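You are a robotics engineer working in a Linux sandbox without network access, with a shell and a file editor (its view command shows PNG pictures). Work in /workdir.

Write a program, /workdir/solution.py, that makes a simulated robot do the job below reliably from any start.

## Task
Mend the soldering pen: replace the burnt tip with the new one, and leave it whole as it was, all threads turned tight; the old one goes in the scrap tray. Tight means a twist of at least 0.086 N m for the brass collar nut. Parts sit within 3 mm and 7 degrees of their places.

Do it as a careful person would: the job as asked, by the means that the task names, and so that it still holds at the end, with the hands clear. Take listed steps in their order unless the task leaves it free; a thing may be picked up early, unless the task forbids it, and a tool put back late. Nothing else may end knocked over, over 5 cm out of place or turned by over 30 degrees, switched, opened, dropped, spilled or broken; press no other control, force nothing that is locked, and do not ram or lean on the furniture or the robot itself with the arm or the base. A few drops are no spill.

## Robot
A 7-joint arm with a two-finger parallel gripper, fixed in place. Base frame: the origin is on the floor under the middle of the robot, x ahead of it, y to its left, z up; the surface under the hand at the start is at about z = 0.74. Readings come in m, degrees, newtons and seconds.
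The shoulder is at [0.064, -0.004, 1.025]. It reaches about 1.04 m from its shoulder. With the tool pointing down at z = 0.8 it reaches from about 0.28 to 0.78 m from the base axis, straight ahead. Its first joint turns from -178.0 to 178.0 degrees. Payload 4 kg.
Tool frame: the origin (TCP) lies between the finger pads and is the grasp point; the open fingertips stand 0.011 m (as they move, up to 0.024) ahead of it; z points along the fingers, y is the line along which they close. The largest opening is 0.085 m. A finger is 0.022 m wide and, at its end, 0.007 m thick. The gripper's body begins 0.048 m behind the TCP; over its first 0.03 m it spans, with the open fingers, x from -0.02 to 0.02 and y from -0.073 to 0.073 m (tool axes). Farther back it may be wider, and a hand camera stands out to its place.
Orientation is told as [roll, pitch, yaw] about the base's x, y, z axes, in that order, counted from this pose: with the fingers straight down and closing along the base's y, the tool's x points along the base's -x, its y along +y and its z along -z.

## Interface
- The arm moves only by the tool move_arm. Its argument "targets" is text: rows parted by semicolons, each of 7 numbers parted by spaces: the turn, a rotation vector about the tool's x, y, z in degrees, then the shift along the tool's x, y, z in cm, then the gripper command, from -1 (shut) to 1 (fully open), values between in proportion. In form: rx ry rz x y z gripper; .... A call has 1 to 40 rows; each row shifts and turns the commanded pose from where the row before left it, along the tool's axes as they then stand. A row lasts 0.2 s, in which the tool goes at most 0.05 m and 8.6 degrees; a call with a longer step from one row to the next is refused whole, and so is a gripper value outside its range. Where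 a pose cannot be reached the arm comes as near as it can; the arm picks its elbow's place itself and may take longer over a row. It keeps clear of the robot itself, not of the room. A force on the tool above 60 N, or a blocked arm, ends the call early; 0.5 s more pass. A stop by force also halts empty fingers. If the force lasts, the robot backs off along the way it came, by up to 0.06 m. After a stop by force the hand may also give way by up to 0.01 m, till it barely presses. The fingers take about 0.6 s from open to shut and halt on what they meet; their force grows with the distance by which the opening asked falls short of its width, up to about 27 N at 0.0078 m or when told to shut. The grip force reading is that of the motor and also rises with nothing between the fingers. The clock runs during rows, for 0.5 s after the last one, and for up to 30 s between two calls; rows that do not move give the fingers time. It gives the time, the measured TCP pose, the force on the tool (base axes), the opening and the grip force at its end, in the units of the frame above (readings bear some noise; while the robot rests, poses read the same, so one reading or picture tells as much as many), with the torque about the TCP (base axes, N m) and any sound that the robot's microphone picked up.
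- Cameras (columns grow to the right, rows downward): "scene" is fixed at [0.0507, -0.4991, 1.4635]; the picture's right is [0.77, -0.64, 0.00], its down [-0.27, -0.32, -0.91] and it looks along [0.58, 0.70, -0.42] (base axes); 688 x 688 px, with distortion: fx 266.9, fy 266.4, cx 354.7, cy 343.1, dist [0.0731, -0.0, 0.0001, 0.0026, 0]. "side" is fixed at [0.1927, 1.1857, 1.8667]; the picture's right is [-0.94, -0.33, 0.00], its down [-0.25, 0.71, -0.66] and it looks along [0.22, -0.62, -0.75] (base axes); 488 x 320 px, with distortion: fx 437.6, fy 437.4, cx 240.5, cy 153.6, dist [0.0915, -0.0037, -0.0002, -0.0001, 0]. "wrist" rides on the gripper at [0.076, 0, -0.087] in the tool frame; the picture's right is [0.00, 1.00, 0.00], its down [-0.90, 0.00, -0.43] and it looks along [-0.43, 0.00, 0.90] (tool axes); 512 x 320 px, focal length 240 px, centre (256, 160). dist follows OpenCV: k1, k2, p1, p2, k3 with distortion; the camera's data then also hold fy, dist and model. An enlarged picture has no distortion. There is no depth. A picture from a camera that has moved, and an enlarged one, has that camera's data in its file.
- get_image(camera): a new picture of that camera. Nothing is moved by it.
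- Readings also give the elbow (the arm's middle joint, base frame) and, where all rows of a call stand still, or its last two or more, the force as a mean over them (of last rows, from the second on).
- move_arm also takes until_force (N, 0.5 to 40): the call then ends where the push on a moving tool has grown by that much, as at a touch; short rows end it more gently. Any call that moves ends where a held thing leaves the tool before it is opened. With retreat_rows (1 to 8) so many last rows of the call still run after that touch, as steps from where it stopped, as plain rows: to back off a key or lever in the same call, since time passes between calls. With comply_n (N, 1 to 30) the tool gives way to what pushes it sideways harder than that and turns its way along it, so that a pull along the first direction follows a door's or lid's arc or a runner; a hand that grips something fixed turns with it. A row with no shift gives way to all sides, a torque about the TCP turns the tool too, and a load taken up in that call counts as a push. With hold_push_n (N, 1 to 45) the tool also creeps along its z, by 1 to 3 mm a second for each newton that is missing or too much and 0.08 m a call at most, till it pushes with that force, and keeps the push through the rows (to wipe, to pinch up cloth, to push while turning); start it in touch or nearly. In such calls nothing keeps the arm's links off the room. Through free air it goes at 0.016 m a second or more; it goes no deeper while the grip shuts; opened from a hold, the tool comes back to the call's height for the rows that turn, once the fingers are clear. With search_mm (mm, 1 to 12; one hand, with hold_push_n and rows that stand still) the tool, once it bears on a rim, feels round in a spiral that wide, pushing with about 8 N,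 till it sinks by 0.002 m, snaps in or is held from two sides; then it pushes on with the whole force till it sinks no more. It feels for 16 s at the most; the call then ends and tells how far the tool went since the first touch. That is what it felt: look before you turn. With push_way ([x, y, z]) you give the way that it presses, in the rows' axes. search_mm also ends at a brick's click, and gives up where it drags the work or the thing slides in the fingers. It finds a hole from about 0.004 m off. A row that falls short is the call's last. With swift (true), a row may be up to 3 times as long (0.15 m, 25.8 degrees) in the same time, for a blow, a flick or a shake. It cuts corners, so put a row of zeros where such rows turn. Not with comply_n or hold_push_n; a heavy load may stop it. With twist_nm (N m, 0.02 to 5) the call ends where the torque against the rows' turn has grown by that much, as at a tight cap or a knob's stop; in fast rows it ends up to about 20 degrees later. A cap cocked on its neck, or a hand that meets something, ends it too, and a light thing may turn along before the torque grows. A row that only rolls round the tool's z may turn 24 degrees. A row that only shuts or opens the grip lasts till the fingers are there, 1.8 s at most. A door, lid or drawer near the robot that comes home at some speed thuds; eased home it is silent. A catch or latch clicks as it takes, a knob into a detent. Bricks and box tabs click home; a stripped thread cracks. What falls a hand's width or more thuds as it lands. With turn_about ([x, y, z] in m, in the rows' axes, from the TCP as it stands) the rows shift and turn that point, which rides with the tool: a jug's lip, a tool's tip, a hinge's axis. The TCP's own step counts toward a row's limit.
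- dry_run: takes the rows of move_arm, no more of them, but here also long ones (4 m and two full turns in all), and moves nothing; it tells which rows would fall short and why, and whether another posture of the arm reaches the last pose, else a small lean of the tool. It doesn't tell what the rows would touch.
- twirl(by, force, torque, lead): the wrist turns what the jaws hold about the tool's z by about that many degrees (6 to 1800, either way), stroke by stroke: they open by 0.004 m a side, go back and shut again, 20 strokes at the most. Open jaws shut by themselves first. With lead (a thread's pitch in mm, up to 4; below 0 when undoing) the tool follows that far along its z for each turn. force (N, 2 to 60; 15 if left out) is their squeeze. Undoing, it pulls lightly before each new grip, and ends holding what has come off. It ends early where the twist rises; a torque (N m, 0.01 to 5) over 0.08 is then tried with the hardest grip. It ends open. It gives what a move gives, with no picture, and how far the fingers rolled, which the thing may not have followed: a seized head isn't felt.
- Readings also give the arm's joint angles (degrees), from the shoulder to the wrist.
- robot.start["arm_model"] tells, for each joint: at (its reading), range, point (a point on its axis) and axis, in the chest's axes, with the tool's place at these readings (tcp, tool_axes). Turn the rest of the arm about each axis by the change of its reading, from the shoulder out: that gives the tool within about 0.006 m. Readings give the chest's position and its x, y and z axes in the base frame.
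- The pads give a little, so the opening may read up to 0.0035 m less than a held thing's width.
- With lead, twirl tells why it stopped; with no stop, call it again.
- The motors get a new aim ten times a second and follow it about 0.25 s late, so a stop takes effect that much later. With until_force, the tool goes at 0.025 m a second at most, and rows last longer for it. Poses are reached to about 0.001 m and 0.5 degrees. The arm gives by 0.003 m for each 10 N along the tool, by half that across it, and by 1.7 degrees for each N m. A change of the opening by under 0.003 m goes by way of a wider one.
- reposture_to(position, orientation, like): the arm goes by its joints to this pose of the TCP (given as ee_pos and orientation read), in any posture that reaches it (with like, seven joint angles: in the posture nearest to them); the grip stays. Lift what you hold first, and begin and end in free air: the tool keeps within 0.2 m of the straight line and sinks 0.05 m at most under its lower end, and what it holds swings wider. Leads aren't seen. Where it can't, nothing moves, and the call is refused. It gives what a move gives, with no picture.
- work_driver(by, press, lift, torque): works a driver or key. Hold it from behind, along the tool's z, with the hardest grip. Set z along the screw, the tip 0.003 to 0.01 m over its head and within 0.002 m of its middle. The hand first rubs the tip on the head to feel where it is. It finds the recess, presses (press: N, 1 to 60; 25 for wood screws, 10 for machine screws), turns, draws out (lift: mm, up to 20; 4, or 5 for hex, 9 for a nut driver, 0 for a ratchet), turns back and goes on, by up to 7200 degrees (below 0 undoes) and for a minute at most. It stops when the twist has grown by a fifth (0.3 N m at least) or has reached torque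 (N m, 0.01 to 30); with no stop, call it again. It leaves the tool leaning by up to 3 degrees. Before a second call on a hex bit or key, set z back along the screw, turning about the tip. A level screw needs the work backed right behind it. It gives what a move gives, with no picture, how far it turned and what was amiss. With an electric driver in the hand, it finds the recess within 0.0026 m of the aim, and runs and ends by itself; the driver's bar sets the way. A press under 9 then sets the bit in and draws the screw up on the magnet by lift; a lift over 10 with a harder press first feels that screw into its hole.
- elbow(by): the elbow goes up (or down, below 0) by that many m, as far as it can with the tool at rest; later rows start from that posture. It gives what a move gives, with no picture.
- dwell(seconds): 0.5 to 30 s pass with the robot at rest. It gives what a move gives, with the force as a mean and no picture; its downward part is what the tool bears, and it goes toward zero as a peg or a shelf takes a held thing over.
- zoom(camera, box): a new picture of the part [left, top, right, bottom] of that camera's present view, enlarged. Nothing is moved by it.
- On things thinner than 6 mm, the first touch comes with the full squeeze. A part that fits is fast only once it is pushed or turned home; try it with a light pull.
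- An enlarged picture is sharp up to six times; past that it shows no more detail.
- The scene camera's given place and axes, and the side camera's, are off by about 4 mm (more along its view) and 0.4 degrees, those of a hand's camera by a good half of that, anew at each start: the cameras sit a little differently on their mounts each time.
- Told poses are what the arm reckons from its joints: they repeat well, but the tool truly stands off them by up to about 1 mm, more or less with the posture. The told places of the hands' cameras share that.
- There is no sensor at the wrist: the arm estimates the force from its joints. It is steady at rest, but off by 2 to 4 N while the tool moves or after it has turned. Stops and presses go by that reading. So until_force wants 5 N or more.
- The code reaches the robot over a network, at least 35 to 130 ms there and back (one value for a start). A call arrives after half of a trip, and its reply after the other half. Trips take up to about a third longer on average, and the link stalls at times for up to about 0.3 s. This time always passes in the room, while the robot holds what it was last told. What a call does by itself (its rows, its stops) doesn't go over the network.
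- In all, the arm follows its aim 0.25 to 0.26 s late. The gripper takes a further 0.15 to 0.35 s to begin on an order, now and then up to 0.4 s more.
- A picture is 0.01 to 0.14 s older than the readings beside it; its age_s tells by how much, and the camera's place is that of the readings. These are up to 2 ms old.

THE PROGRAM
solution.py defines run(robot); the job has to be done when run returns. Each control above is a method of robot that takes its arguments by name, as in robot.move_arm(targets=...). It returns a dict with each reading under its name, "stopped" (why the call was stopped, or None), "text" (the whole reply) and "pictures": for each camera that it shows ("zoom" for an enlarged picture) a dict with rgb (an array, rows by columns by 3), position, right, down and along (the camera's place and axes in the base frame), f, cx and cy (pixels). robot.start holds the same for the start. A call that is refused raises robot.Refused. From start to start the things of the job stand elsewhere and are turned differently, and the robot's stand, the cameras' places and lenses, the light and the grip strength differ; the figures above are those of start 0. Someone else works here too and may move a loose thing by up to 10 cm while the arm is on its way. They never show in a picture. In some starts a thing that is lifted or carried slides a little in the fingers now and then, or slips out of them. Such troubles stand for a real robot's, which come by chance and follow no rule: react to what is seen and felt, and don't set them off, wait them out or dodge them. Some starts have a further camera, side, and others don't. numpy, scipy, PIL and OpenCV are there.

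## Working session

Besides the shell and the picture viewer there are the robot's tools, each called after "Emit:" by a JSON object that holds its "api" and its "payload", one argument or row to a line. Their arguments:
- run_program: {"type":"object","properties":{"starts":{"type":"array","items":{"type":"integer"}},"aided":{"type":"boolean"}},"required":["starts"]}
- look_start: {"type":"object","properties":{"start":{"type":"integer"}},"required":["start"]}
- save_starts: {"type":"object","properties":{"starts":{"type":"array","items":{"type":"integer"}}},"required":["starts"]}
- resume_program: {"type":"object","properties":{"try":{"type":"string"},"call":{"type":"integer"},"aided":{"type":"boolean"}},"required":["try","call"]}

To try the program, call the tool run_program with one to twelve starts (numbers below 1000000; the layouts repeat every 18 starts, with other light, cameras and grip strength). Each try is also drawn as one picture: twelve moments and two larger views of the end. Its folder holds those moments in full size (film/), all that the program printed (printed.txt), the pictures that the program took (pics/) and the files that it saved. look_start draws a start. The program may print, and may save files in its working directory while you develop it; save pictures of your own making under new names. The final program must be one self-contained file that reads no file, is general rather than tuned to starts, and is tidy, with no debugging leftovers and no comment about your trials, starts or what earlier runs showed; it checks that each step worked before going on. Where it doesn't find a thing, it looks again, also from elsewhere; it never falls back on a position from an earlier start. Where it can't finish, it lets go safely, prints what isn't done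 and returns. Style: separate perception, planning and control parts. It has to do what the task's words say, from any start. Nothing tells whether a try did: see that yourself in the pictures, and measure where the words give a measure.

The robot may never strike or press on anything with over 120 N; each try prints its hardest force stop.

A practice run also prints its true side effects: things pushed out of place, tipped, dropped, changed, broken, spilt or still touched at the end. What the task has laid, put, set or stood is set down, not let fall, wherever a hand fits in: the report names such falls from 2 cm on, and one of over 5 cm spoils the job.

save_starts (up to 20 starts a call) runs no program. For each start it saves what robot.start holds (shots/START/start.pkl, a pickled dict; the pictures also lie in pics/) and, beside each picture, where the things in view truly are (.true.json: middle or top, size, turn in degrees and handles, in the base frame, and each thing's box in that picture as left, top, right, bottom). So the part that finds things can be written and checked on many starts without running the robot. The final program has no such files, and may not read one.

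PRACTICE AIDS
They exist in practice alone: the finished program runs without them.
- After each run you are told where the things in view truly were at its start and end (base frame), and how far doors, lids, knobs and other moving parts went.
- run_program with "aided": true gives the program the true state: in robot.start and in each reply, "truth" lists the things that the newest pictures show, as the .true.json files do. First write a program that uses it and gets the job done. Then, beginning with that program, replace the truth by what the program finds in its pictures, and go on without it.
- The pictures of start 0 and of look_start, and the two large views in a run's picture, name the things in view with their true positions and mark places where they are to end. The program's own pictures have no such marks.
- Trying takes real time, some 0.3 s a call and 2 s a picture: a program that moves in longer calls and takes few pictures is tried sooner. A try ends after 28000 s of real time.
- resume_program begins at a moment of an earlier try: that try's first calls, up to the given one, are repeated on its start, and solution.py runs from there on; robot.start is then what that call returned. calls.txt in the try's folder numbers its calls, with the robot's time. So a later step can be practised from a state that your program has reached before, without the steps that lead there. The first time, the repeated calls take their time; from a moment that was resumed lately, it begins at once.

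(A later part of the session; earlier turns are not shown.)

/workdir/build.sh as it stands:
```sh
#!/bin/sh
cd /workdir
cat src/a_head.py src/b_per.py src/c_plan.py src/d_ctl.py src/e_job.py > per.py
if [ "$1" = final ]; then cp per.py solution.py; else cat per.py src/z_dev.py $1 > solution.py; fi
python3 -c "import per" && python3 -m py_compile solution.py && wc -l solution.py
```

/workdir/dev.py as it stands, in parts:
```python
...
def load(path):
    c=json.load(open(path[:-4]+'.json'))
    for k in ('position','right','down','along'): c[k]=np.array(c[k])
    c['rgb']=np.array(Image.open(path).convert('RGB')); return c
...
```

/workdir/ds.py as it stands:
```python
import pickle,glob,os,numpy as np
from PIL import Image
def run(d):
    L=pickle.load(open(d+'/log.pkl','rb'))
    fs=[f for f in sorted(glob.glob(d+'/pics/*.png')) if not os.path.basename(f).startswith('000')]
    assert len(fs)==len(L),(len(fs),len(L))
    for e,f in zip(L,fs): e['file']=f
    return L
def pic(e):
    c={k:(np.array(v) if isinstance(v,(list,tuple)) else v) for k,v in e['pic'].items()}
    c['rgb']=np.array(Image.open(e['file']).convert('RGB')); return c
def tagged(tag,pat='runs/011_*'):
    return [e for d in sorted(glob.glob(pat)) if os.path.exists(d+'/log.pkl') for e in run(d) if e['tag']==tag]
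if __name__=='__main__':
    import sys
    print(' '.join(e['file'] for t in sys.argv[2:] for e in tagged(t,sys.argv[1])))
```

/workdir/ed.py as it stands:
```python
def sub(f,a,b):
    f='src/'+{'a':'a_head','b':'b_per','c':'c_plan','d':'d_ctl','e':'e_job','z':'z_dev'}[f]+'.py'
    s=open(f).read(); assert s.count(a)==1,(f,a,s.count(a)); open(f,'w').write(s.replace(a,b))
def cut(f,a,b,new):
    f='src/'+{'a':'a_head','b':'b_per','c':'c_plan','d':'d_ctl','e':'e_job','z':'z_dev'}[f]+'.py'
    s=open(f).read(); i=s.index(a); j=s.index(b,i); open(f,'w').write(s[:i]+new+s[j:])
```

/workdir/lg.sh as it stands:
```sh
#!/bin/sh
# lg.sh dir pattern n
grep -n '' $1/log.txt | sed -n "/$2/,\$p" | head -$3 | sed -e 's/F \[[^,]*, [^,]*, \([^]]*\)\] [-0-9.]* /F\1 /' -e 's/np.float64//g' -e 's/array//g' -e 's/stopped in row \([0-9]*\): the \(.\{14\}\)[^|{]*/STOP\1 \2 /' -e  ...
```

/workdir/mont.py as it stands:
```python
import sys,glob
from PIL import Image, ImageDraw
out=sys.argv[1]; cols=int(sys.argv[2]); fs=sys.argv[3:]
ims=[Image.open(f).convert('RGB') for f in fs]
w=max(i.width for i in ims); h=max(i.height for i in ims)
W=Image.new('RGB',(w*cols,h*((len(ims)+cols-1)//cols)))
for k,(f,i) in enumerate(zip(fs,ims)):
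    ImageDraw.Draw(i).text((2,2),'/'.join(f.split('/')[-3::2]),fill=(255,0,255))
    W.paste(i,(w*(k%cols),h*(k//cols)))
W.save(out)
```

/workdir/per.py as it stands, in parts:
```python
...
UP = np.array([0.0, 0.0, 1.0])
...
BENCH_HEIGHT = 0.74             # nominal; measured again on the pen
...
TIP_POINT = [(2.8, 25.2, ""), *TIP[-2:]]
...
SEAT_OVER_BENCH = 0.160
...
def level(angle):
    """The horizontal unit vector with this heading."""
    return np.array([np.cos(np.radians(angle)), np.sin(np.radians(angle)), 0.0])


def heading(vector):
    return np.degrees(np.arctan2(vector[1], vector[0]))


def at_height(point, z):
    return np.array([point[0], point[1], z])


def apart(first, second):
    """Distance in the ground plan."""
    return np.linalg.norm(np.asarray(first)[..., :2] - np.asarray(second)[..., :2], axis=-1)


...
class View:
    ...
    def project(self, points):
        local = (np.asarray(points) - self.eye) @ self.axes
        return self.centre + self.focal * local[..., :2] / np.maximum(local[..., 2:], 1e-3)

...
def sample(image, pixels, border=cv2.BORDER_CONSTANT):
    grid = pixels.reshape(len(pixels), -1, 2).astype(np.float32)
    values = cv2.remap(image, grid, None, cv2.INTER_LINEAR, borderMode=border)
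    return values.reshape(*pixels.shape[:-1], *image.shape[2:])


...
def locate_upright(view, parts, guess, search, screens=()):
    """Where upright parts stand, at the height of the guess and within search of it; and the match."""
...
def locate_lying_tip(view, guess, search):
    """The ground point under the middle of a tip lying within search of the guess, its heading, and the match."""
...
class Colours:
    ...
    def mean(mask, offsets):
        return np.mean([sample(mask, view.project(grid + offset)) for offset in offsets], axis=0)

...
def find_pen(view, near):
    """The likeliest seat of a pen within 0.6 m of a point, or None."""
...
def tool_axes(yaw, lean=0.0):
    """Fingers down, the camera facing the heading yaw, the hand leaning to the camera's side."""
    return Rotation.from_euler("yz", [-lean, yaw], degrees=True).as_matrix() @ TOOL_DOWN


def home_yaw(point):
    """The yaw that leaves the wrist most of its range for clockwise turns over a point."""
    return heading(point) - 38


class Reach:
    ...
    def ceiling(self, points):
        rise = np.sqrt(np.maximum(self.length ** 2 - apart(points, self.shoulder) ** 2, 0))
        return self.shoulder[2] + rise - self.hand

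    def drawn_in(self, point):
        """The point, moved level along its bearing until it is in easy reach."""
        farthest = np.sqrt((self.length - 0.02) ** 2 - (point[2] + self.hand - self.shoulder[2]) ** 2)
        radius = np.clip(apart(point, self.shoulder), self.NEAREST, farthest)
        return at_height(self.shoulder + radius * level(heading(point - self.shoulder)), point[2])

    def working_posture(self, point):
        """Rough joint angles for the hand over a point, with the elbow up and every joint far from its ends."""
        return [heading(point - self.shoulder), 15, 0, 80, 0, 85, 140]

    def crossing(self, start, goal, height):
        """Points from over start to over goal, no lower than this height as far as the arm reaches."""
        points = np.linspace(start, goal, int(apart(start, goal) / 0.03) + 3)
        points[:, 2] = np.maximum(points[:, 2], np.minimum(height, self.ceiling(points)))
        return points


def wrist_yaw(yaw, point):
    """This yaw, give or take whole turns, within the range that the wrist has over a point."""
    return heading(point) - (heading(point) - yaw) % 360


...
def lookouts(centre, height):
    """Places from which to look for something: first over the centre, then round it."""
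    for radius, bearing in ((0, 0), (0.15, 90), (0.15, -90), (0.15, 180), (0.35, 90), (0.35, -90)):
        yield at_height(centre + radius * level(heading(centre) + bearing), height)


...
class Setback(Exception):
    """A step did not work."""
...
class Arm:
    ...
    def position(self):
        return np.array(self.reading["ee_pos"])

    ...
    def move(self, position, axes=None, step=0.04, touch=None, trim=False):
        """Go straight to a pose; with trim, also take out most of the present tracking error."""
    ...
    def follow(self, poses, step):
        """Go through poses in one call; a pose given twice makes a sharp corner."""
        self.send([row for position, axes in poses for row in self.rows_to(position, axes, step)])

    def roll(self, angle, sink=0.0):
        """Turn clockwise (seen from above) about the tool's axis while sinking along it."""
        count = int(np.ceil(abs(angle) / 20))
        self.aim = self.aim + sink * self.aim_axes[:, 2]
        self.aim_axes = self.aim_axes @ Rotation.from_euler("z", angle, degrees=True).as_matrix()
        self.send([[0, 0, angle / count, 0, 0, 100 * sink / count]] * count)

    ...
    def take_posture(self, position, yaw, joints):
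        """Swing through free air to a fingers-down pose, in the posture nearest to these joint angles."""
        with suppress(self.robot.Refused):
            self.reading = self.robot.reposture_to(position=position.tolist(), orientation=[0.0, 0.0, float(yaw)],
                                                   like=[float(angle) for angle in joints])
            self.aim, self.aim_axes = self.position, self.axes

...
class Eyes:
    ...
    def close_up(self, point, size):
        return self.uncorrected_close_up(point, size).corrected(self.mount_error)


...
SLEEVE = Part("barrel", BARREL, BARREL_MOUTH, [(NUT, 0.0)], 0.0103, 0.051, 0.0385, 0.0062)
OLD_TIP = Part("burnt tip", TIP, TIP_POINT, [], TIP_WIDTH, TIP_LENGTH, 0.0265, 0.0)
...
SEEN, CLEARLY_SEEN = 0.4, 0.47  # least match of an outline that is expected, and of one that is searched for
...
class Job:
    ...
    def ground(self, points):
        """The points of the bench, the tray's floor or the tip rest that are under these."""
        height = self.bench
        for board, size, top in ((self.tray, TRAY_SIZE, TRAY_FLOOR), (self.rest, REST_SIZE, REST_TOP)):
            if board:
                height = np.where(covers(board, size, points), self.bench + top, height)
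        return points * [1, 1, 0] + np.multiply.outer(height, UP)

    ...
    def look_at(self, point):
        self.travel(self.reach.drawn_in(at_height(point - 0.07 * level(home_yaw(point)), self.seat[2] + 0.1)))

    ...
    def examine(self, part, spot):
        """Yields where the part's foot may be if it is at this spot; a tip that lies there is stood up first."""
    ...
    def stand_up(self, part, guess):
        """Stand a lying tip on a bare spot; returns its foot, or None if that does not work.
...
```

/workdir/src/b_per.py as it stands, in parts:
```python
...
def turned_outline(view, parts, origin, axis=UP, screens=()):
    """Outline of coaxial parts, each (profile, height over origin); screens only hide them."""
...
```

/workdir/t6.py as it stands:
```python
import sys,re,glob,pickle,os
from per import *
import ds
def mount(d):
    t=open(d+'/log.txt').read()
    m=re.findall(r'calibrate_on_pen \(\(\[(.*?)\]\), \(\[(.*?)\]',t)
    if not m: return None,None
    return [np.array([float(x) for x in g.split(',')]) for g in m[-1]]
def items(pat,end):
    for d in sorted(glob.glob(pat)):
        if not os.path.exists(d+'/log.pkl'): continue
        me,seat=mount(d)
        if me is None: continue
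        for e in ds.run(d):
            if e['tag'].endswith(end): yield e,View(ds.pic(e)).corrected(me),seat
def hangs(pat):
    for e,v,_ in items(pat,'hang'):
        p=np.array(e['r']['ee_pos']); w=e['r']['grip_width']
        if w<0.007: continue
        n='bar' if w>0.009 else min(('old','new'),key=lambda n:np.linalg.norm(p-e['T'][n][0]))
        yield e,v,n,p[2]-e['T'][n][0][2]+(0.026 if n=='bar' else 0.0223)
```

```bash
cd /workdir && cat > e5.py <<'E'
from ed import sub,cut
sub('b','def scan_height','''def looks_burnt(view, middle, axis):
    """Whether the tip with this middle and axis is black rather than bright."""
    body = middle + np.linspace(-0.018, 0.012, 16)[:, None] * axis
    return sample(view.rgb, view.project(body)).mean() < 0.39 * np.percentile(view.rgb, 90)


def scan_height''')
cut('e','    def examine(self','    def sightings','''    def examine(self, part, spot):
        """Yields where the part's foot may be if it is at this spot; a tip that lies there is stood up first."""
        def colour_fits(middle, axis):
            return part is SLEEVE or looks_burnt(view, middle, axis) == (part is OLD_TIP)

        self.look_at(spot)
        view = self.eyes.close_up(spot, 0.09)
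        foot, standing = locate_upright(view, [(part.profile, 0.0)], self.ground(spot), 0.025, part.screens)
        middle, angle, lying = locate_lying_tip(view, self.ground(spot), 0.022)
        if standing > SEEN and (part is SLEEVE or standing > lying) and colour_fits(foot + part.length / 2 * UP, UP):
            yield foot
        if lying > SEEN and part is not SLEEVE and colour_fits(middle + part.width / 2 * UP, level(angle)):
            yield self.stand_up(part, middle)

''')
sub('d','''class Arm:''','''class Cramped(Setback):
    """The arm cannot follow a way from its present posture."""


class Arm:''')
sub('d','''        return heading(self.aim_axes[:, 1]) - 90
''','''        """The commanded yaw, with whole turns counted as the last joint stands."""
        rough = heading(self.aim) + self.reading["joint angles"][6] - 180
        return rough + (heading(self.aim_axes[:, 1]) + 90 - rough) % 360 - 180
''')
sub('d','''                raise Setback(f"the arm did not get there ({stopped})")''','''                raise (Cramped if "out of reach" in stopped else Setback)(f"the arm did not get there ({stopped})")''')
cut('e','    def travel(self','    def over_pen','''    def route(self, goal, yaw):
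        """Poses that lead up, across above the pen's top, and down to the goal."""
        if goal[2] > self.reach.ceiling(goal):
            raise Setback("the place is out of the arm's reach")
        if apart(self.arm.aim, goal) < 0.005:
            points = np.linspace(self.arm.aim, goal, 3)
        else:
            points = self.reach.crossing(self.arm.aim, goal, self.bench + SEAT_OVER_BENCH + 0.12)
            if self.seat is not None and (points[apart(points, self.seat) < 0.075, 2] < self.seat[2] + 0.08).any():
                raise Setback("the arm cannot pass high enough over the pen")
        yaws = np.linspace(self.arm.yaw, wrist_yaw(yaw, goal), len(points))
        poses = [(point, tool_axes(angle)) for point, angle in zip(points, yaws)]
        return [poses[0], *poses, poses[-1], (goal, tool_axes(yaw))]

    def unwind(self):
        """Rise into free air and take up the working posture."""
        self.arm.move(self.reach.crossing(self.arm.aim, self.arm.aim, self.bench + 0.33)[0], step=0.02)
        high = self.reach.drawn_in(at_height(self.arm.aim, max(self.arm.aim[2], self.bench + 0.39)))
        self.arm.take_posture(high, home_yaw(high), self.reach.working_posture(high))

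    def travel(self, goal, yaw=None):
        yaw, step = home_yaw(goal) if yaw is None else yaw, 0.015 if self.load else 0.04
        try:
            self.arm.follow(self.route(goal, yaw), step)
        except Cramped:
            self.unwind()
            self.arm.follow(self.route(goal, yaw), step)

''')
sub('e','''        return self.seat[2] - SEAT_OVER_BENCH
''','''        return BENCH_HEIGHT if self.seat is None else self.seat[2] - SEAT_OVER_BENCH
''')
sub('e','''        start = self.reach.drawn_in(at_height(self.arm.position, max(self.arm.position[2], BENCH_HEIGHT + 0.39)))
        self.arm.take_posture(start, home_yaw(start), self.reach.working_posture(start))
        guess = find_pen(self.eyes.first, start)
        for lookout in lookouts(0.55 * level(heading(start)), BENCH_HEIGHT + 0.39):''','''        self.unwind()
        guess = find_pen(self.eyes.first, self.arm.aim)
        for lookout in lookouts(0.55 * level(heading(self.eyes.first.tcp)), self.bench + 0.39):''')
sub('e','BENCH_HEIGHT + 0.36','self.bench + 0.36')
sub('e','''        self.arm.move(self.reach.crossing(self.arm.aim, self.arm.aim, self.bench + 0.33)[0], step=0.02)
''','''        with suppress(Cramped):
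            self.arm.move(self.reach.crossing(self.arm.aim, self.arm.aim, self.bench + 0.33)[0], step=0.02)
''')
sub('e','''        """Lift the held part a little, twisting it anticlockwise under a light pull wherever it sticks.

        The undone nut settles into the start of its thread when it is let go, and so holds the barrel.
''','''        """Lift the held part a little, twisting it under a light pull wherever it sticks.

        The undone nut settles into the start of its thread when it is let go, so the barrel is twisted anticlockwise.
''')
sub('e','self.arm.roll(-25, sink=-0.003)','self.arm.roll(-25 if self.load.part is SLEEVE else 25, sink=-0.003)')
sub('e','missing = turned - ((home_yaw(self.seat) - self.arm.yaw + 90) % 360 - 90)','missing = self.arm.yaw - (home_yaw(self.seat) - turned)')
E
python3 e5.py; ./build.sh; python3 - <<'E'
import pickle,glob,numpy as np
from per import *
for f in sorted(glob.glob('shots/*/start.pkl'))[:40:3]:
    s=pickle.load(open(f,'rb'))
    class R: start=s
    print(s['ee_pos'],s['orientation'],round(Arm(R).yaw,1),np.round(s['joint angles'])[::2],end=' | ')
E
```

```text
1388 solution.py
[0.2902, 0.2392, 1.1269] [0.0, 0.0, 0.0] 0.0 [ 45.  -1.   0. 134.] | [0.3228, 0.2697, 1.1227] [0.0, 0.0, -0.2] -0.2 [ 45.  -0.   0. 134.] | [0.1924, 0.3231, 1.1002] [0.0, 0.0, 0.0] 0.0 [ 67.  -1.   0. 112.] | [0.3563, 0.1221, 1.2256] [0.0, 0.0, 0.0] 0.0 [ 17.  -6.   0. 158.] | [0.1563, 0.3422, 1.1406] [0.0, 0.0, 0.0] 0.0 [ 73.  -1.   0. 106.] | [0.3973, 0.1583, 1.1509] [0.0, 0.0, -0.2] -0.2 [ -2. -34.   6. 149.] | [0.4115, 0.2063, 1.0999] [0.0, 0.0, 0.0] 0.0 [ 10. -27.   7. 143.] | [0.3632, 0.0988, 1.174] [0.2, 0.1, -0.2] -0.2 [121.  75.  20. 138.] | [0.0429, 0.374, 1.0999] [0.0, 0.0, 0.0] 0.0 [92. -0.  0. 88.] | [0.3209, 0.2909, 1.1231] [0.0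, 0.0, 0.0] 0.0 [ 48.  -0.   0. 132.] | [0.3701, 0.2731, 1.1381] [0.0, 0.0, 0.0] 0.0 [ 42.   0.  -0. 139.] | [0.15, 0.3451, 1.1641] [0.0, 0.0, -0.1] -0.1 [ 77.   2.  -0. 105.] | [0.3406, 0.309, 1.1672] [0.0, 0.0, 0.0] 0.0 [ 49.   3.  -1. 133.] | 
```

Emit:
{"api": "run_program", "payload": {
  "starts": [306,307,308,309,310,311,312,313,314,315,316,317],
  "aided": true
}}

```text
start 306: the program ran to its end; ended at 548 s after 373 calls; force stops 0; side effects: none; picture: runs/032_start306/film.png
truly, at the start (base frame, m): new tip middle [0.461, 0.588, 0.772], turned -84.0 degrees; steel barrel middle [0.5, 0.45, 0.902], turned -90.0 degrees; brass collar nut middle [0.5, 0.45, 0.875], turned -90.0 degrees; scrap top [0.395, 0.442, 0.744], turned -178.0 degrees
truly, at the end (base frame, m): new tip middle [0.501, 0.45, 0.922], turned -95.0 degrees; steel barrel middle [0.501, 0.45, 0.902], turned -63.0 degrees; brass collar nut middle [0.5, 0.45, 0.875], turned 53.0 degrees; burnt tip middle [0.387, 0.439, 0.748], turned -75.0 degrees; scrap top [0.395, 0.444, 0.744], turned -178.0 degrees; scrap tray middle [0.395, 0.444, 0.749], turned -178.0 degrees; blue patch plug middle [0.382, 0.134, 0.746], turned 0.0 degrees; red patch plug middle [0.476, 0.137, 0.746], turned 0.0 degrees; yellow patch plug middle [0.335, 0.124, 0.746], turned 0.0 degrees; wooden tip rest middle [0.531, 0.595, 0.751], turned -84.0 degrees
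end t 548.4 calls 373

start 307: the program ran to its end; ended at 16 s after 17 calls; force stops 0; side effects: none; picture: runs/032_start307/film.png
truly, at the start (base frame, m): new tip middle [0.308, 0.626, 0.772], turned -100.0 degrees; steel barrel middle [0.45, 0.45, 0.902], turned -90.0 degrees; brass collar nut middle [0.45, 0.45, 0.875], turned -90.0 degrees; scrap top [0.416, 0.284, 0.744], turned -115.0 degrees
truly, at the end (base frame, m): new tip middle [0.308, 0.626, 0.772], turned -100.0 degrees; steel barrel middle [0.45, 0.45, 0.902], turned -90.0 degrees; brass collar nut middle [0.45, 0.45, 0.875], turned -90.0 degrees; scrap top [0.416, 0.284, 0.744], turned -115.0 degrees
Setback while trying to find the pen: the arm did not get there (stopped in row 3: the arm was blocked (arm near the robot's body); the commanded pose is now the measured one).
Setback while trying to find the pen: the arm did not get there (stopped in row 3: the arm was blocked (arm near the robot's body); the commanded pose is now the measured one).
Setback while trying to find the pen: the arm did not get there (stopped in row 3: the arm was blocked (arm near the robot's body); the commanded pose is now the measured one).
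Setback while trying to find the pen: the arm did not get there (stopped in row 3: the arm was blocked (arm near the robot's body); the commanded pose is now the measured one).
Setback while trying to find the pen: the arm did not get there (stopped in row 3: the arm was blocked (arm near the robot's body); the commanded pose is now the measured one).
Not done: find the pen; undo the collar nut; take off the barrel; put the burnt tip in the scrap tray; fit the new tip; put the barrel back; tighten the collar nut
end t 16.1 calls 17

start 308: the program ran to its end; ended at 497 s after 335 calls; force stops 0; side effects: none; picture: runs/032_start308/film.png
truly, at the start (base frame, m): new tip middle [0.504, 0.52, 0.772], turned -109.0 degrees; steel barrel middle [0.55, 0.4, 0.902], turned -90.0 degrees; brass collar nut middle [0.55, 0.4, 0.875], turned -90.0 degrees; burnt tip middle [0.55, 0.4, 0.922], turned -90.0 degrees; scrap top [0.513, 0.235, 0.744], turned -126.0 degrees; yellow patch plug middle [0.385, 0.074, 0.746], turned 0.0 degrees; blue patch plug middle [0.432, 0.084, 0.746], turned 0.0 degrees; scrap tray middle [0.513, 0.235, 0.749], turned -126.0 degrees
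truly, at the end (base frame, m): new tip middle [0.55, 0.4, 0.922], turned -117.0 degrees; steel barrel middle [0.549, 0.4, 0.902], turned -68.0 degrees; brass collar nut middle [0.55, 0.4, 0.875], turned 125.0 degrees; burnt tip middle [0.504, 0.239, 0.748], turned -109.0 degrees; scrap top [0.512, 0.235, 0.744], turned -126.0 degrees; scrap tray middle [0.512, 0.235, 0.749], turned -126.0 degrees; wooden tip rest middle [0.57, 0.498, 0.751], turned -109.0 degrees; blue patch plug middle [0.432, 0.084, 0.746], turned 0.0 degrees; red patch plug middle [0.526, 0.087, 0.746], turned 0.0 degrees; yellow patch plug middle [0.385, 0.074, 0.746], turned 0.0 degrees
end t 496.7 calls 335

start 309: the program ran to its end; ended at 520 s after 323 calls; force stops 0; side effects: none; picture: runs/032_start309/film.png
truly, at the start (base frame, m): new tip middle [0.382, 0.323, 0.772], turned -67.0 degrees; steel barrel middle [0.5, 0.25, 0.902], turned -90.0 degrees; brass collar nut middle [0.5, 0.25, 0.875], turned -90.0 degrees; burnt tip middle [0.5, 0.25, 0.922], turned -90.0 degrees; scrap top [0.476, 0.098, 0.744], turned -99.0 degrees; blue patch plug middle [0.382, -0.066, 0.746], turned 0.0 degrees; yellow patch plug middle [0.335, -0.076, 0.746], turned 0.0 degrees
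truly, at the end (base frame, m): new tip middle [0.5, 0.25, 0.922], turned -81.0 degrees; steel barrel middle [0.5, 0.25, 0.902], turned -78.0 degrees; brass collar nut middle [0.5, 0.25, 0.875], turned 54.0 degrees; burnt tip middle [0.472, 0.105, 0.748], turned -125.0 degrees; scrap top [0.475, 0.098, 0.744], turned -99.0 degrees; scrap tray middle [0.475, 0.098, 0.749], turned -99.0 degrees; wooden tip rest middle [0.446, 0.35, 0.751], turned -66.0 degrees; tip leaflet middle [0.74, 0.229, 0.873], turned -100.0 degrees; blue patch plug middle [0.382, -0.066, 0.746], turned 0.0 degrees; red patch plug middle [0.476, -0.063, 0.746], turned 0.0 degrees
end t 519.5 calls 323

start 310: the program ran to its end; ended at 495 s after 327 calls; force stops 0; side effects: none; picture: runs/032_start310/film.png
truly, at the start (base frame, m): new tip middle [0.352, 0.4, 0.772], turned -80.0 degrees; steel barrel middle [0.45, 0.3, 0.902], turned -90.0 degrees; brass collar nut middle [0.45, 0.3, 0.875], turned -90.0 degrees; scrap top [0.369, 0.194, 0.744], turned -107.0 degrees; scrap tray middle [0.369, 0.194, 0.749], turned -107.0 degrees
truly, at the end (base frame, m): new tip middle [0.45, 0.3, 0.922], turned -105.0 degrees; steel barrel middle [0.45, 0.3, 0.902], turned -73.0 degrees; brass collar nut middle [0.45, 0.3, 0.875], turned 83.0 degrees; burnt tip middle [0.356, 0.19, 0.748], turned -92.0 degrees; scrap top [0.369, 0.194, 0.744], turned -107.0 degrees; scrap tray middle [0.369, 0.194, 0.749], turned -107.0 degrees; wooden tip rest middle [0.421, 0.411, 0.751], turned -80.0 degrees; blue patch plug middle [0.332, -0.016, 0.746], turned 0.0 degrees; red patch plug middle [0.426, -0.013, 0.746], turned 0.0 degrees
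end t 494.9 calls 327

start 311: the program ran to its end; ended at 492 s after 325 calls; force stops 0; side effects: none; picture: runs/032_start311/film.png
truly, at the start (base frame, m): new tip middle [0.34, 0.476, 0.772], turned -119.0 degrees; steel barrel middle [0.45, 0.3, 0.902], turned -90.0 degrees; brass collar nut middle [0.45, 0.3, 0.875], turned -90.0 degrees; burnt tip middle [0.45, 0.3, 0.922], turned -90.0 degrees; scrap top [0.396, 0.116, 0.744], turned -57.0 degrees; scrap tray middle [0.396, 0.116, 0.749], turned -57.0 degrees; red patch plug middle [0.426, -0.013, 0.746], turned 0.0 degrees; blue patch plug middle [0.332, -0.016, 0.746], turned 0.0 degrees; yellow patch plug middle [0.285, -0.026, 0.746], turned 0.0 degrees
truly, at the end (base frame, m): new tip middle [0.45, 0.3, 0.922], turned -139.0 degrees; steel barrel middle [0.45, 0.301, 0.902], turned -73.0 degrees; brass collar nut middle [0.45, 0.3, 0.875], turned 121.0 degrees; burnt tip middle [0.393, 0.127, 0.748], turned -120.0 degrees; scrap top [0.396, 0.116, 0.744], turned -57.0 degrees; scrap tray middle [0.396, 0.116, 0.749], turned -57.0 degrees; wooden tip rest middle [0.401, 0.442, 0.751], turned -119.0 degrees; blue patch plug middle [0.332, -0.016, 0.746], turned 0.0 degrees; red patch plug middle [0.426, -0.013, 0.746], turned 0.0 degrees
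end t 492.5 calls 325

start 312: the program ran to its end; ended at 514 s after 328 calls; force stops 0; side effects: none; picture: runs/032_start312/film.png
truly, at the start (base frame, m): new tip middle [0.465, 0.458, 0.772], turned -71.0 degrees; steel barrel middle [0.6, 0.4, 0.902], turned -90.0 degrees; brass collar nut middle [0.6, 0.4, 0.875], turned -90.0 degrees; scrap top [0.582, 0.227, 0.744], turned -71.0 degrees; blue patch plug middle [0.482, 0.084, 0.746], turned 0.0 degrees; yellow patch plug middle [0.435, 0.074, 0.746], turned 0.0 degrees; scrap tray middle [0.582, 0.227, 0.749], turned -71.0 degrees; red patch plug middle [0.576, 0.087, 0.746], turned 0.0 degrees; white patch plug middle [0.529, -0.066, 0.744], turned 0.0 degrees
truly, at the end (base frame, m): new tip middle [0.601, 0.4, 0.922], turned -80.0 degrees; steel barrel middle [0.601, 0.4, 0.902], turned -71.0 degrees; brass collar nut middle [0.6, 0.4, 0.875], turned 62.0 degrees; burnt tip middle [0.574, 0.236, 0.748], turned -112.0 degrees; scrap top [0.582, 0.227, 0.744], turned -71.0 degrees; scrap tray middle [0.582, 0.227, 0.749], turned -71.0 degrees; wooden tip rest middle [0.531, 0.48, 0.751], turned -71.0 degrees; blue patch plug middle [0.482, 0.084, 0.746], turned 0.0 degrees; yellow patch plug middle [0.435, 0.074, 0.746], turned 0.0 degrees; red patch plug middle [0.576, 0.087, 0.746], turned 0.0 degrees
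end t 514.3 calls 328

start 313: the program ran to its end; ended at 501 s after 327 calls; force stops 0; side effects: none; picture: runs/032_start313/film.png
truly, at the start (base frame, m): new tip middle [0.452, 0.327, 0.772], turned -87.0 degrees; steel barrel middle [0.55, 0.25, 0.902], turned -90.0 degrees; brass collar nut middle [0.55, 0.25, 0.875], turned -90.0 degrees; scrap top [0.535, 0.078, 0.744], turned -97.0 degrees
truly, at the end (base frame, m): new tip middle [0.55, 0.25, 0.922], turned -95.0 degrees; steel barrel middle [0.551, 0.25, 0.902], turned -83.0 degrees; brass collar nut middle [0.55, 0.25, 0.875], turned 14.0 degrees; burnt tip middle [0.528, 0.078, 0.748], turned -121.0 degrees; scrap top [0.535, 0.078, 0.744], turned -97.0 degrees; wooden tip rest middle [0.522, 0.331, 0.751], turned -87.0 degrees; scrap tray middle [0.535, 0.078, 0.749], turned -97.0 degrees; tip leaflet middle [0.766, 0.213, 0.873], turned -86.0 degrees; blue patch plug middle [0.432, -0.066, 0.746], turned 0.0 degrees
end t 500.6 calls 327

start 314: the program ran to its end; ended at 513 s after 333 calls; force stops 0; side effects: none; picture: runs/032_start314/film.png
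truly, at the start (base frame, m): new tip middle [0.38, 0.578, 0.772], turned -111.0 degrees; steel barrel middle [0.5, 0.4, 0.902], turned -90.0 degrees; brass collar nut middle [0.5, 0.4, 0.875], turned -90.0 degrees; burnt tip middle [0.5, 0.4, 0.922], turned -90.0 degrees; scrap top [0.494, 0.228, 0.744], turned -75.0 degrees; scrap tray middle [0.494, 0.228, 0.749], turned -75.0 degrees; blue patch plug middle [0.382, 0.084, 0.746], turned 0.0 degrees; red patch plug middle [0.476, 0.087, 0.746], turned 0.0 degrees; yellow patch plug middle [0.335, 0.074, 0.746], turned 0.0 degrees
truly, at the end (base frame, m): new tip middle [0.501, 0.4, 0.922], turned -123.0 degrees; steel barrel middle [0.5, 0.4, 0.902], turned -67.0 degrees; brass collar nut middle [0.5, 0.4, 0.875], turned 41.0 degrees; burnt tip middle [0.485, 0.221, 0.748], turned -94.0 degrees; scrap top [0.494, 0.228, 0.744], turned -75.0 degrees; scrap tray middle [0.494, 0.228, 0.749], turned -75.0 degrees; blue patch plug middle [0.382, 0.084, 0.746], turned 0.0 degrees; wooden tip rest middle [0.445, 0.552, 0.751], turned -111.0 degrees; red patch plug middle [0.476, 0.087, 0.746], turned 0.0 degrees; yellow patch plug middle [0.335, 0.074, 0.746], turned 0.0 degrees
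end t 513.0 calls 333

start 315: the program ran to its end; ended at 500 s after 351 calls; force stops 0; side effects: none; picture: runs/032_start315/film.png
truly, at the start (base frame, m): new tip middle [0.312, 0.514, 0.772], turned -77.0 degrees; steel barrel middle [0.4, 0.4, 0.902], turned -90.0 degrees; brass collar nut middle [0.4, 0.4, 0.875], turned -90.0 degrees; burnt tip middle [0.4, 0.4, 0.922], turned -90.0 degrees; scrap top [0.287, 0.291, 0.744], turned -77.0 degrees; red patch plug middle [0.376, 0.087, 0.746], turned 0.0 degrees; blue patch plug middle [0.282, 0.084, 0.746], turned 0.0 degrees; yellow patch plug middle [0.235, 0.074, 0.746], turned 0.0 degrees
truly, at the end (base frame, m): new tip middle [0.4, 0.399, 0.922], turned -92.0 degrees; steel barrel middle [0.4, 0.4, 0.902], turned -61.0 degrees; brass collar nut middle [0.4, 0.4, 0.875], turned 82.0 degrees; burnt tip middle [0.279, 0.284, 0.748], turned -73.0 degrees; scrap top [0.287, 0.291, 0.744], turned -77.0 degrees; scrap tray middle [0.287, 0.291, 0.749], turned -77.0 degrees; wooden tip rest middle [0.381, 0.53, 0.751], turned -77.0 degrees; blue patch plug middle [0.282, 0.084, 0.746], turned 0.0 degrees; red patch plug middle [0.376, 0.087, 0.746], turned 0.0 degrees; yellow patch plug middle [0.235, 0.074, 0.746], turned 0.0 degrees; tip leaflet middle [0.667, 0.38, 0.873], turned -83.0 degrees
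end t 499.5 calls 351

start 316: the program ran to its end; ended at 630 s after 418 calls; force stops 0; side effects: none; picture: runs/032_start316/film.png
truly, at the start (base frame, m): new tip middle [0.375, 0.536, 0.772], turned -79.0 degrees; steel barrel middle [0.45, 0.4, 0.902], turned -90.0 degrees; brass collar nut middle [0.45, 0.4, 0.875], turned -90.0 degrees; scrap top [0.348, 0.272, 0.744], turned -90.0 degrees
truly, at the end (base frame, m): new tip middle [0.45, 0.399, 0.922], turned -98.0 degrees; steel barrel middle [0.45, 0.399, 0.902], turned -44.0 degrees; brass collar nut middle [0.45, 0.4, 0.875], turned 133.0 degrees; burnt tip middle [0.339, 0.267, 0.748], turned -76.0 degrees; scrap top [0.348, 0.273, 0.744], turned -89.0 degrees; scrap tray middle [0.348, 0.273, 0.749], turned -89.0 degrees; blue patch plug middle [0.332, 0.084, 0.746], turned 0.0 degrees; tip leaflet middle [0.693, 0.359, 0.873], turned -92.0 degrees; red patch plug middle [0.426, 0.087, 0.746], turned 0.0 degrees; wooden tip rest middle [0.443, 0.55, 0.751], turned -79.0 degrees; yellow patch plug middle [0.285, 0.074, 0.746], turned 0.0 degrees
Setback while trying to fit the new tip: the new tip does not go into its place.
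end t 630.0 calls 418

start 317: the program ran to its end; ended at 528 s after 353 calls; force stops 0; side effects: none; picture: runs/032_start317/film.png
truly, at the start (base frame, m): new tip middle [0.441, 0.479, 0.772], turned -100.0 degrees; steel barrel middle [0.6, 0.35, 0.902], turned -90.0 degrees; brass collar nut middle [0.6, 0.35, 0.875], turned -90.0 degrees; scrap top [0.584, 0.224, 0.744], turned -127.0 degrees
truly, at the end (base frame, m): new tip middle [0.6, 0.35, 0.922], turned -118.0 degrees; steel barrel middle [0.6, 0.35, 0.902], turned -52.0 degrees; brass collar nut middle [0.6, 0.35, 0.875], turned 64.0 degrees; burnt tip middle [0.581, 0.229, 0.748], turned -116.0 degrees; scrap top [0.584, 0.225, 0.744], turned -127.0 degrees; scrap tray middle [0.584, 0.225, 0.749], turned -127.0 degrees; wooden tip rest middle [0.51, 0.466, 0.751], turned -100.0 degrees; blue patch plug middle [0.482, 0.034, 0.746], turned 0.0 degrees; yellow patch plug middle [0.435, 0.024, 0.746], turned 0.0 degrees; tip leaflet middle [0.825, 0.348, 0.873], turned -89.0 degrees; red patch plug middle [0.576, 0.037, 0.746], turned 0.0 degrees
end t 527.9 calls 353
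```

```bash
cd /workdir && head -14 runs/032_start307/log.txt | cut -c1-300; head -8 runs/032_start307/calls.txt | cut -c1-200; echo; ./lg.sh runs/032_start316 '## take new' 90 220 | grep -v 'dwel\|zoom\|## hang'; cat st.py | head -40
```

```text
## measure_pen 
1 move 1.2 [0.0018, 0.3762, 1.1001] [0.0, 0.0, -0.1] F [0.0, -0.1, -0.1] 0.0 w 0.0336 0.0 [0, 0, 81]     | new ([0.308, 0.626, 0.772], -100.0, 0) | bar ([0.45, 0.45, 0.902], -90.0, 0) | nut ([0.45, 0.45, 0.875], -90.0, 0)
## unwind 
2 move 2.0 [0.0018, 0.3762, 1.1001] [0.0, 0.0, -0.1] F [-0.2, 0.1, -0.1] -0.02 w 0.0336 0.0 [0, 0, 81]    
   > find_pen [0.4659 0.4561 0.9   ]
## inspect_pen [0.4659 0.4561 0.9   ] 
## route [0.323  0.3162 1.11  ] 6.391022239510804 
4 move 3.6 [0.0018, 0.3762, 1.1002] [0.0, 0.0, 0.0] F [-0.4, -1.4, 0.3] 0.02 w 0.0336 0.0 [0, 0, 81]  stopped in row 3: the arm was blocked (arm near the robot's  {'stops so far': 1} 
!! inspect_pen Setback("the arm did not get there (stopped in row 3: the arm was blocked (arm near the robot's body); the commanded pose is now the measured one)")
!! measure_pen Setback("the arm did not get there (stopped in row 3: the arm was blocked (arm near the robot's body); the commanded pose is now the measured one)")
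## free_hand 
## measure_pen 
## unwind 
5 move 4.5 [0.0018, 0.3762, 1.1001] [0.0, 0.0, -0.1] F [0.3, -1.3, 0.5] 0.02 w 0.0336 0.1 [0, 0, 81]   {'stops so far': 1} 
1 1.2 s move_arm
2 2.0 s move_arm
3 3.6 s move_arm
4 4.5 s move_arm
5 6.0 s move_arm
6 6.9 s move_arm
7 8.4 s move_arm
8 9.3 s move_arm

267:## take new tip Place(foot=([0.3746, 0.5371, 0.7507]), depth=0.012, yaw=(17.134000020041334)) 
268:## route [0.3746 0.5371 0.8307] 17.134000020041334 
269:174 move 281.0 [0.3739, 0.5373, 0.8315] [0.3, -0.1, 17.3] F-1.8 w 0.0341 0.0 [-21, 19, 127] 
270:175 move 282.1 [0.3745, 0.5369, 0.7981] [0.3, -0.1, 17.3] F-0.9 w 0.0341 0.1 [-21, 20, 126] 
271:176 move 283.7 [0.3747, 0.537, 0.777] [-0.2, -0.1, 17.3] F-0.7 w 0.0341 0.1 [-20, 20, 126] 12 
272:## grip new tip 
273:177 move 285.1 [0.3745, 0.537, 0.7768] [-0.2, -0.1, 17.3] F-1.0 w 0.0081 33.6 [-20, 20, 126] | new ([0.375, 0.536, 0.773], -79.0, 0)
274:## work_free 
275:178 move 287.0 [0.3742, 0.5371, 0.7953] [-0.2, -0.2, 17.3] F-0.6 w 0.0081 33.9 [-21, 20, 126] 6 | new ([0.374, 0.536, 0.791], -79.0, 0)
276:179 move 288.8 [0.3751, 0.5371, 0.8245] [-0.2, -0.2, 17.3] F-0.3 w 0.0081 33.5 [-21, 20, 126] 12 | new ([0.375, 0.536, 0.82], -79.0, 0)
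280: > measure_hang ((0.02589815382798607), (0.7842607947109621))
281:## put Place(foot=([0.4501, 0.4006, 0.9007]), depth=0.019, yaw=(3.6667462226716268)) 
282:## bring Place(foot=([0.4501, 0.4006, 0.9007]), depth=0.019, yaw=(3.6667462226716268)) 
283:## route [0.4356 0.4268 0.9812] 3.6667462226716268 
284:182 move 297.0 [0.435, 0.4268, 0.9806] [0.1, -0.2, 4.0] F0.5 w 0.0056 32.4 [-21, 14, 126] | new ([0.436, 0.426, 0.953], -97.0, 0)
288: > measure_hang ((0.02053438813190424), (0.47972166961900226))
289:185 move 299.4 [0.4492, 0.4002, 0.9801] [0.1, -0.1, 4.0] F0.5 w 0.0056 31.5 [-22, 14, 129] | new ([0.45, 0.399, 0.952], -97.0, 0)
290:## lower Place(foot=([0.4501, 0.4006, 0.9007]), depth=0.019, yaw=(3.6667462226716268)) 
294: > measure_hang ((0.02114372725236694), (0.5060715080943363))
295:188 move 302.8 [0.4494, 0.4006, 0.9502] [0.1, -0.1, 3.5] F6.2 w 0.0056 32.0 [-21, 14, 128] 12 | new ([0.45, 0.4, 0.922], -98.0, 0)
296:189 move 303.6 [0.4497, 0.4008, 0.9502] [0.1, -0.2, 3.5] F12.6 w 0.0056 32.4 [-21, 14, 128] | new ([0.451, 0.4, 0.922], -98.0, 1)
297:190 move 304.8 [0.4499, 0.4006, 0.9494] [0.0, 0.0, 3.5] F1.1 w 0.0056 32.1 [-21, 14, 128] 6 STOP3 force on the t | new ([0.45, 0.4, 0.923], -97.0, 2)
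301: > measure_hang ((0.0224874256435057), (0.4815320586142906))
302:193 move 307.1 [0.45, 0.4007, 0.9542] [0.0, -0.1, 3.5] F-0.5 w 0.0056 31.7 [-22, 14, 128] | new ([0.451, 0.4, 0.927], -97.0, 2)
303:194 move 307.9 [0.4503, 0.4003, 0.9521] [0.0, 0.4, 4.0] F-0.5 w 0.0056 31.8 [-22, 14, 129] | new ([0.451, 0.4, 0.925], -97.0, 2)
304:195 move 309.2 [0.4504, 0.4007, 0.9495] [-0.1, 0.4, 4.0] F1.1 w 0.0056 31.8 [-22, 14, 128] 6 STOP3 force on the t | new ([0.451, 0.4, 0.923], -97.0, 2)
308: > measure_hang ((0.020006309697510972), (0.43012896907924797))
309:198 move 311.4 [0.4502, 0.4006, 0.9532] [-0.1, 0.4, 4.0] F0.0 w 0.0056 32.1 [-22, 14, 128] | new ([0.451, 0.4, 0.927], -97.0, 2)
310:199 move 312.3 [0.4496, 0.4003, 0.9519] [0.1, -0.2, 3.5] F-0.3 w 0.0056 32.1 [-22, 14, 128] | new ([0.45, 0.4, 0.925], -97.0, 1)
311:200 move 313.6 [0.4497, 0.4005, 0.9495] [0.1, -0.2, 3.5] F0.1 w 0.0056 32.2 [-22, 14, 128] 6 STOP3 force on the t | new ([0.45, 0.4, 0.923], -97.0, 1)
315: > measure_hang ((0.020457184809194368), (0.45147369904401236))
316:203 move 315.8 [0.4493, 0.4002, 0.9533] [0.1, -0.3, 3.4] F-1.6 w 0.0056 31.7 [-22, 14, 128] | new ([0.45, 0.4, 0.927], -98.0, 1)
317:204 move 316.6 [0.4502, 0.4007, 0.9523] [0.0, 0.0, 3.5] F-0.5 w 0.0056 32.2 [-22, 14, 128] | new ([0.451, 0.4, 0.926], -97.0, 1)
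318:205 move 317.9 [0.45, 0.4006, 0.9492] [0.0, -0.1, 3.4] F1.6 w 0.0056 32.4 [-22, 15, 128] 6 STOP3 force on the t | new ([0.451, 0.4, 0.923], -98.0, 2)
322: > measure_hang ((0.022016447377110133), (0.4874153322293906))
323:208 move 320.3 [0.4503, 0.4011, 0.9528] [0.0, 0.1, 3.5] F-0.8 w 0.0056 32.2 [-22, 14, 128] | new ([0.451, 0.4, 0.926], -97.0, 2)
324:209 move 321.2 [0.4504, 0.4012, 0.953] [-0.1, 0.3, 4.0] F0.4 w 0.0056 32.2 [-22, 14, 128] 
325:210 move 322.4 [0.4502, 0.401, 0.9493] [0.0, 0.1, 4.0] F-0.2 w 0.0056 32.6 [-22, 15, 128] 6 STOP3 force on the t | new ([0.451, 0.4, 0.923], -97.0, 2)
329: > measure_hang ((0.02063185126442787), (0.48138285405162407))
330:213 move 324.7 [0.4505, 0.4011, 0.9523] [-0.1, 0.3, 4.0] F-1.6 w 0.0056 32.0 [-22, 15, 128] | new ([0.451, 0.4, 0.926], -97.0, 2)
331:214 move 325.5 [0.4503, 0.4006, 0.9525] [0.1, -0.1, 3.5] F0.4 w 0.0056 32.7 [-22, 15, 128] 
332:215 move 326.9 [0.4499, 0.4002, 0.9493] [0.1, -0.2, 3.5] F-0.5 w 0.0056 32.1 [-22, 15, 128] 6 STOP4 force on the t | new ([0.451, 0.4, 0.923], -97.0, 2)
336: > measure_hang ((0.02058412708518483), (0.4751033225938814))
337:218 move 329.1 [0.4503, 0.4002, 0.953] [0.2, -0.1, 3.5] F-2.2 w 0.0056 31.3 [-22, 15, 128] | new ([0.451, 0.399, 0.926], -97.0, 2)
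338:219 move 329.9 [0.4494, 0.4001, 0.9529] [-0.1, -0.6, 3.9] F-0.4 w 0.0056 32.4 [-22, 15, 128] | new ([0.45, 0.399, 0.926], -97.0, 1)
339:220 move 331.3 [0.4494, 0.4, 0.9493] [0.0, -0.4, 3.9] F0.4 w 0.0056 32.7 [-22, 15, 128] 6 STOP4 force on the t | new ([0.45, 0.399, 0.923], -97.0, 1)
343: > measure_hang ((0.02054402635634241), (0.4451922026159112))
344:223 move 333.5 [0.4495, 0.4001, 0.9516] [0.0, -0.3, 3.9] F-1.1 w 0.0056 32.0 [-22, 15, 128] | new ([0.45, 0.399, 0.925], -97.0, 1)
345:224 move 334.5 [0.4505, 0.4004, 0.9534] [-0.2, 0.6, 3.6] F0.0 w 0.0056 32.4 [-22, 15, 128] | new ([0.451, 0.4, 0.927], -97.0, 2)
346:225 move 335.8 [0.4506, 0.4005, 0.9492] [-0.2, 0.5, 3.5] F0.9 w 0.0056 31.8 [-22, 15, 128] 6 STOP4 force on the t | new ([0.451, 0.4, 0.923], -97.0, 3)
350: > measure_hang ((0.020580287465565207), (0.4605715107916791))
351:228 move 338.1 [0.4507, 0.4012, 0.952] [-0.3, 0.6, 3.6] F0.0 w 0.0056 31.6 [-23, 15, 128] | new ([0.451, 0.4, 0.926], -97.0, 3)
352:!! lower Setback('the new tip does not go into its place')
353:!! put Setback('the new tip does not go into its place')
354:!! fit Setback('the new tip does not go into its place')
355:## free_hand 
356:## put Place(foot=([0.3746, 0.5371, 0.7507]), depth=0.012, yaw=(17.134000020041334)) 
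import re,sys,glob
for d in sorted(glob.glob(sys.argv[1])):
    L=open(d+'/log.txt').read().split('\n'); out=[]; cur=None
    for l in L:
        if l.startswith('## take '):
            cur=[l[8:14],[],[]]; out.append(cur)
        elif l.startswith(('## tighten_nut','## undo_nut')): cur=None
        elif cur is not None:
            m=re.search(r' w (\S+) (\S+)',l)
            if m and float(m[1])<0.015:
                w=round(float(m[1])*1e4)
                if not cur[1] or cur[1][-1]!=w: cur[1].append(w)
                if 'stopped in' in l: cur[2].append('T')
            m=re.search(r'measure_hang \(\((.*?)\), \(?(.*?)\)',l)
            if m: cur[2].append('%.1f/%.1f'%(float(m[1])*1e3,float(m[2])))
    print(d[5:]); 
    for c in out: print('    ',c[0],c[1],*c[2])
```

Emit:
{"api": "save_starts", "payload": {
  "starts": [307]
}}

```text
shots/307: start.pkl, pics/000_scene.true.json, pics/000_wrist.true.json, pics/000_side.true.json
```

```bash
cd /workdir && python3 - <<'E'
from t6 import *
fs=[]
for e,v,n,true in hangs('runs/032_start316'):
    if n=='new':
        def model(view, values):
            foot = view.tcp + view.tool_axes @ [*values[1:], values[0]]
            return turned_outline(view, [(TIP_POINT, 0.0)], foot, -view.tool_axes[:, 2])
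        if len(fs)<4 or len(fs)>10: print(e['n'],round(true,4),np.round(scan_height(v,model,0.0265+np.arange(-0.008, 0.036, 0.0005)),4).tolist())
        fs.append(e['file'])
os.system('python3 mont.py m.png 3 '+' '.join(fs[:3])+' shots/307/pics/000_scene.png shots/307/pics/000_side.png shots/307/pics/000_wrist.png')
s=pickle.load(open('shots/307/start.pkl','rb')); print(s['text'][:900]); print(s['arm_model'])
E
./lg.sh runs/032_start316 '!! fit' 40 200 | grep -v 'dwel\|zoom\|## hang'
```

```text
181 0.0263 [[0.0259, 0.7849], [0.0608, 0.6364], [0.0523, 0.5447], [0.0482, 0.4525]]
266 0.0266 [[0.0267, 0.8092], [0.0532, 0.4763], [0.0592, 0.4538], [0.0491, 0.4089]]
269 0.0273 [[0.0267, 0.7427], [0.062, 0.4899], [0.0534, 0.4638], [0.0426, 0.4492]]
272 0.0269 [[0.0267, 0.7623], [0.0534, 0.4851], [0.0619, 0.511], [0.0493, 0.3915]]
t: 0.0
ee_pos: [0.0019, 0.3761, 1.1001]
orientation: [0.0, 0.0, -0.1]
ft_force: [0.0, 0.0, 0.0]
ft_torque: [0.0, 0.0, 0.0]
grip_width: 0.0852
grip_force: 0.1
joint angles: [98.3, 9.3, -0.4, 86.3, 0.1, 84.4, 81.3]
elbow: [0.0561, 0.0677, 1.44]
chest position: [-0.0001, -0.0001, 1.0246]
chest axes: [[1.0, -0.0002, 0.0], [0.0002, 1.0, 0.0], [0.0, 0.0, 1.0]]
{'at': [98.26, 9.27, -0.43, 86.3, 0.09, 84.44, 81.26], 'range': [[-175.0, 175.0], [-126.0, 126.0], [-175.0, 175.0], [2.0, 145.0], [-175.0, 175.0], [-117.0, 117.0], [-175.0, 175.0]], 'point': [[0.06, 0.0, -0.1284], [0.0653, 0.0008, 0.0], [0.0668, 0.0352, 0.2076], [0.0556, 0.0678, 0.4153], [0.0179, 0.2719, 0.395], [0.0018, 0.3761, 0.3847], [0.0017, 0.3761, 0.2173]], 'axis': [[0.0, 0.0, 1.0], [-0.9896, -0.1436, 0.0], [0.0232, -0.1595, -0.9869], [-0.9885, -0.151, 0.0012], [0.1504, -0.9838, 0.0972], [-0.9885, -0.1511, -0.0004], [-0.0004, 0.0001, 1.0]], 'slides': [False, False, False, False, False, False,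 False], 'tcp': [0.0018, 0.3761, 0.0752], 'tool_axes': [[-1.0, 0.0008, -0.0004], [0.0008, 1.0, -0.0001], [0.0004, -0.0001, -1.0]]}
354:!! fit Setback('the new tip does not go into its place')
355:## free_hand 
356:## put Place(foot=([0.3746, 0.5371, 0.7507]), depth=0.012, yaw=(17.134000020041334)) 
357:## bring Place(foot=([0.3746, 0.5371, 0.7507]), depth=0.012, yaw=(17.134000020041334)) 
358:## route [0.3892 0.5108 0.8242] 17.134000020041334 
359:229 move 345.3 [0.3902, 0.5106, 0.824] [-0.3, 0.0, 17.1] F0.2 w 0.0056 32.0 [-23, 21, 127] | new ([0.39, 0.51, 0.797], -84.0, 5)
363: > measure_hang ((0.020614810469227262), (0.4544991074905689))
364:232 move 347.7 [0.3758, 0.537, 0.8242] [-0.3, 0.0, 17.1] F-0.9 w 0.0056 32.2 [-22, 21, 126] | new ([0.376, 0.536, 0.798], -84.0, 5)
365:## lower Place(foot=([0.3746, 0.5371, 0.7507]), depth=0.012, yaw=(17.134000020041334)) 
369: > measure_hang ((0.02027795860984146), (0.3992267643191766))
370:!! hang Setback('the new tip does not sit straight in the fingers')
371:!! lower Setback('the new tip does not sit straight in the fingers')
372:!! put Setback('the new tip does not sit straight in the fingers')
373:## bare_spot 
374:## search bare spot on the bench [0.4501 0.4006 0.9007] 
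375:235 get_image 
376:## bare_spot_in 
377: > choose_parking [0.3481 0.4036 0.7407]
378:## put Place(foot=([0.3481, 0.4036, 0.7407]), depth=0.007, yaw=(11.219030531529235)) 
379:## bring Place(foot=([0.3481, 0.4036, 0.7407]), depth=0.007, yaw=(11.219030531529235)) 
380:## route [0.354 0.433 0.8092] 11.219030531529235 
381:236 move 357.8 [0.3546, 0.4327, 0.8225] [-0.1, 0.0, 11.5] F0.3 w 0.0056 31.5 [-22, 20, 120] | new ([0.355, 0.432, 0.796], -90.0, 5)
382:237 move 358.7 [0.3555, 0.4331, 0.8086] [-0.1, 0.0, 11.5] F0.3 w 0.0056 31.5 [-22, 21, 120] | new ([0.355, 0.432, 0.782], -90.0, 5)
386: > measure_hang ((0.021468110617258986), (0.4917989903774638))
387:240 move 361.1 [0.3492, 0.4038, 0.809] [0.0, 0.0, 11.5] F0.1 w 0.0056 32.0 [-22, 21, 120] | new ([0.349, 0.403, 0.783], -90.0, 5)
388:## lower Place(foot=([0.3481, 0.4036, 0.7407]), depth=0.007, yaw=(11.219030531529235)) 
392: > measure_hang ((0.02226405444009195), (0.3835752944445109))
393:!! hang Setback('the new tip does not sit straight in the fingers')
```

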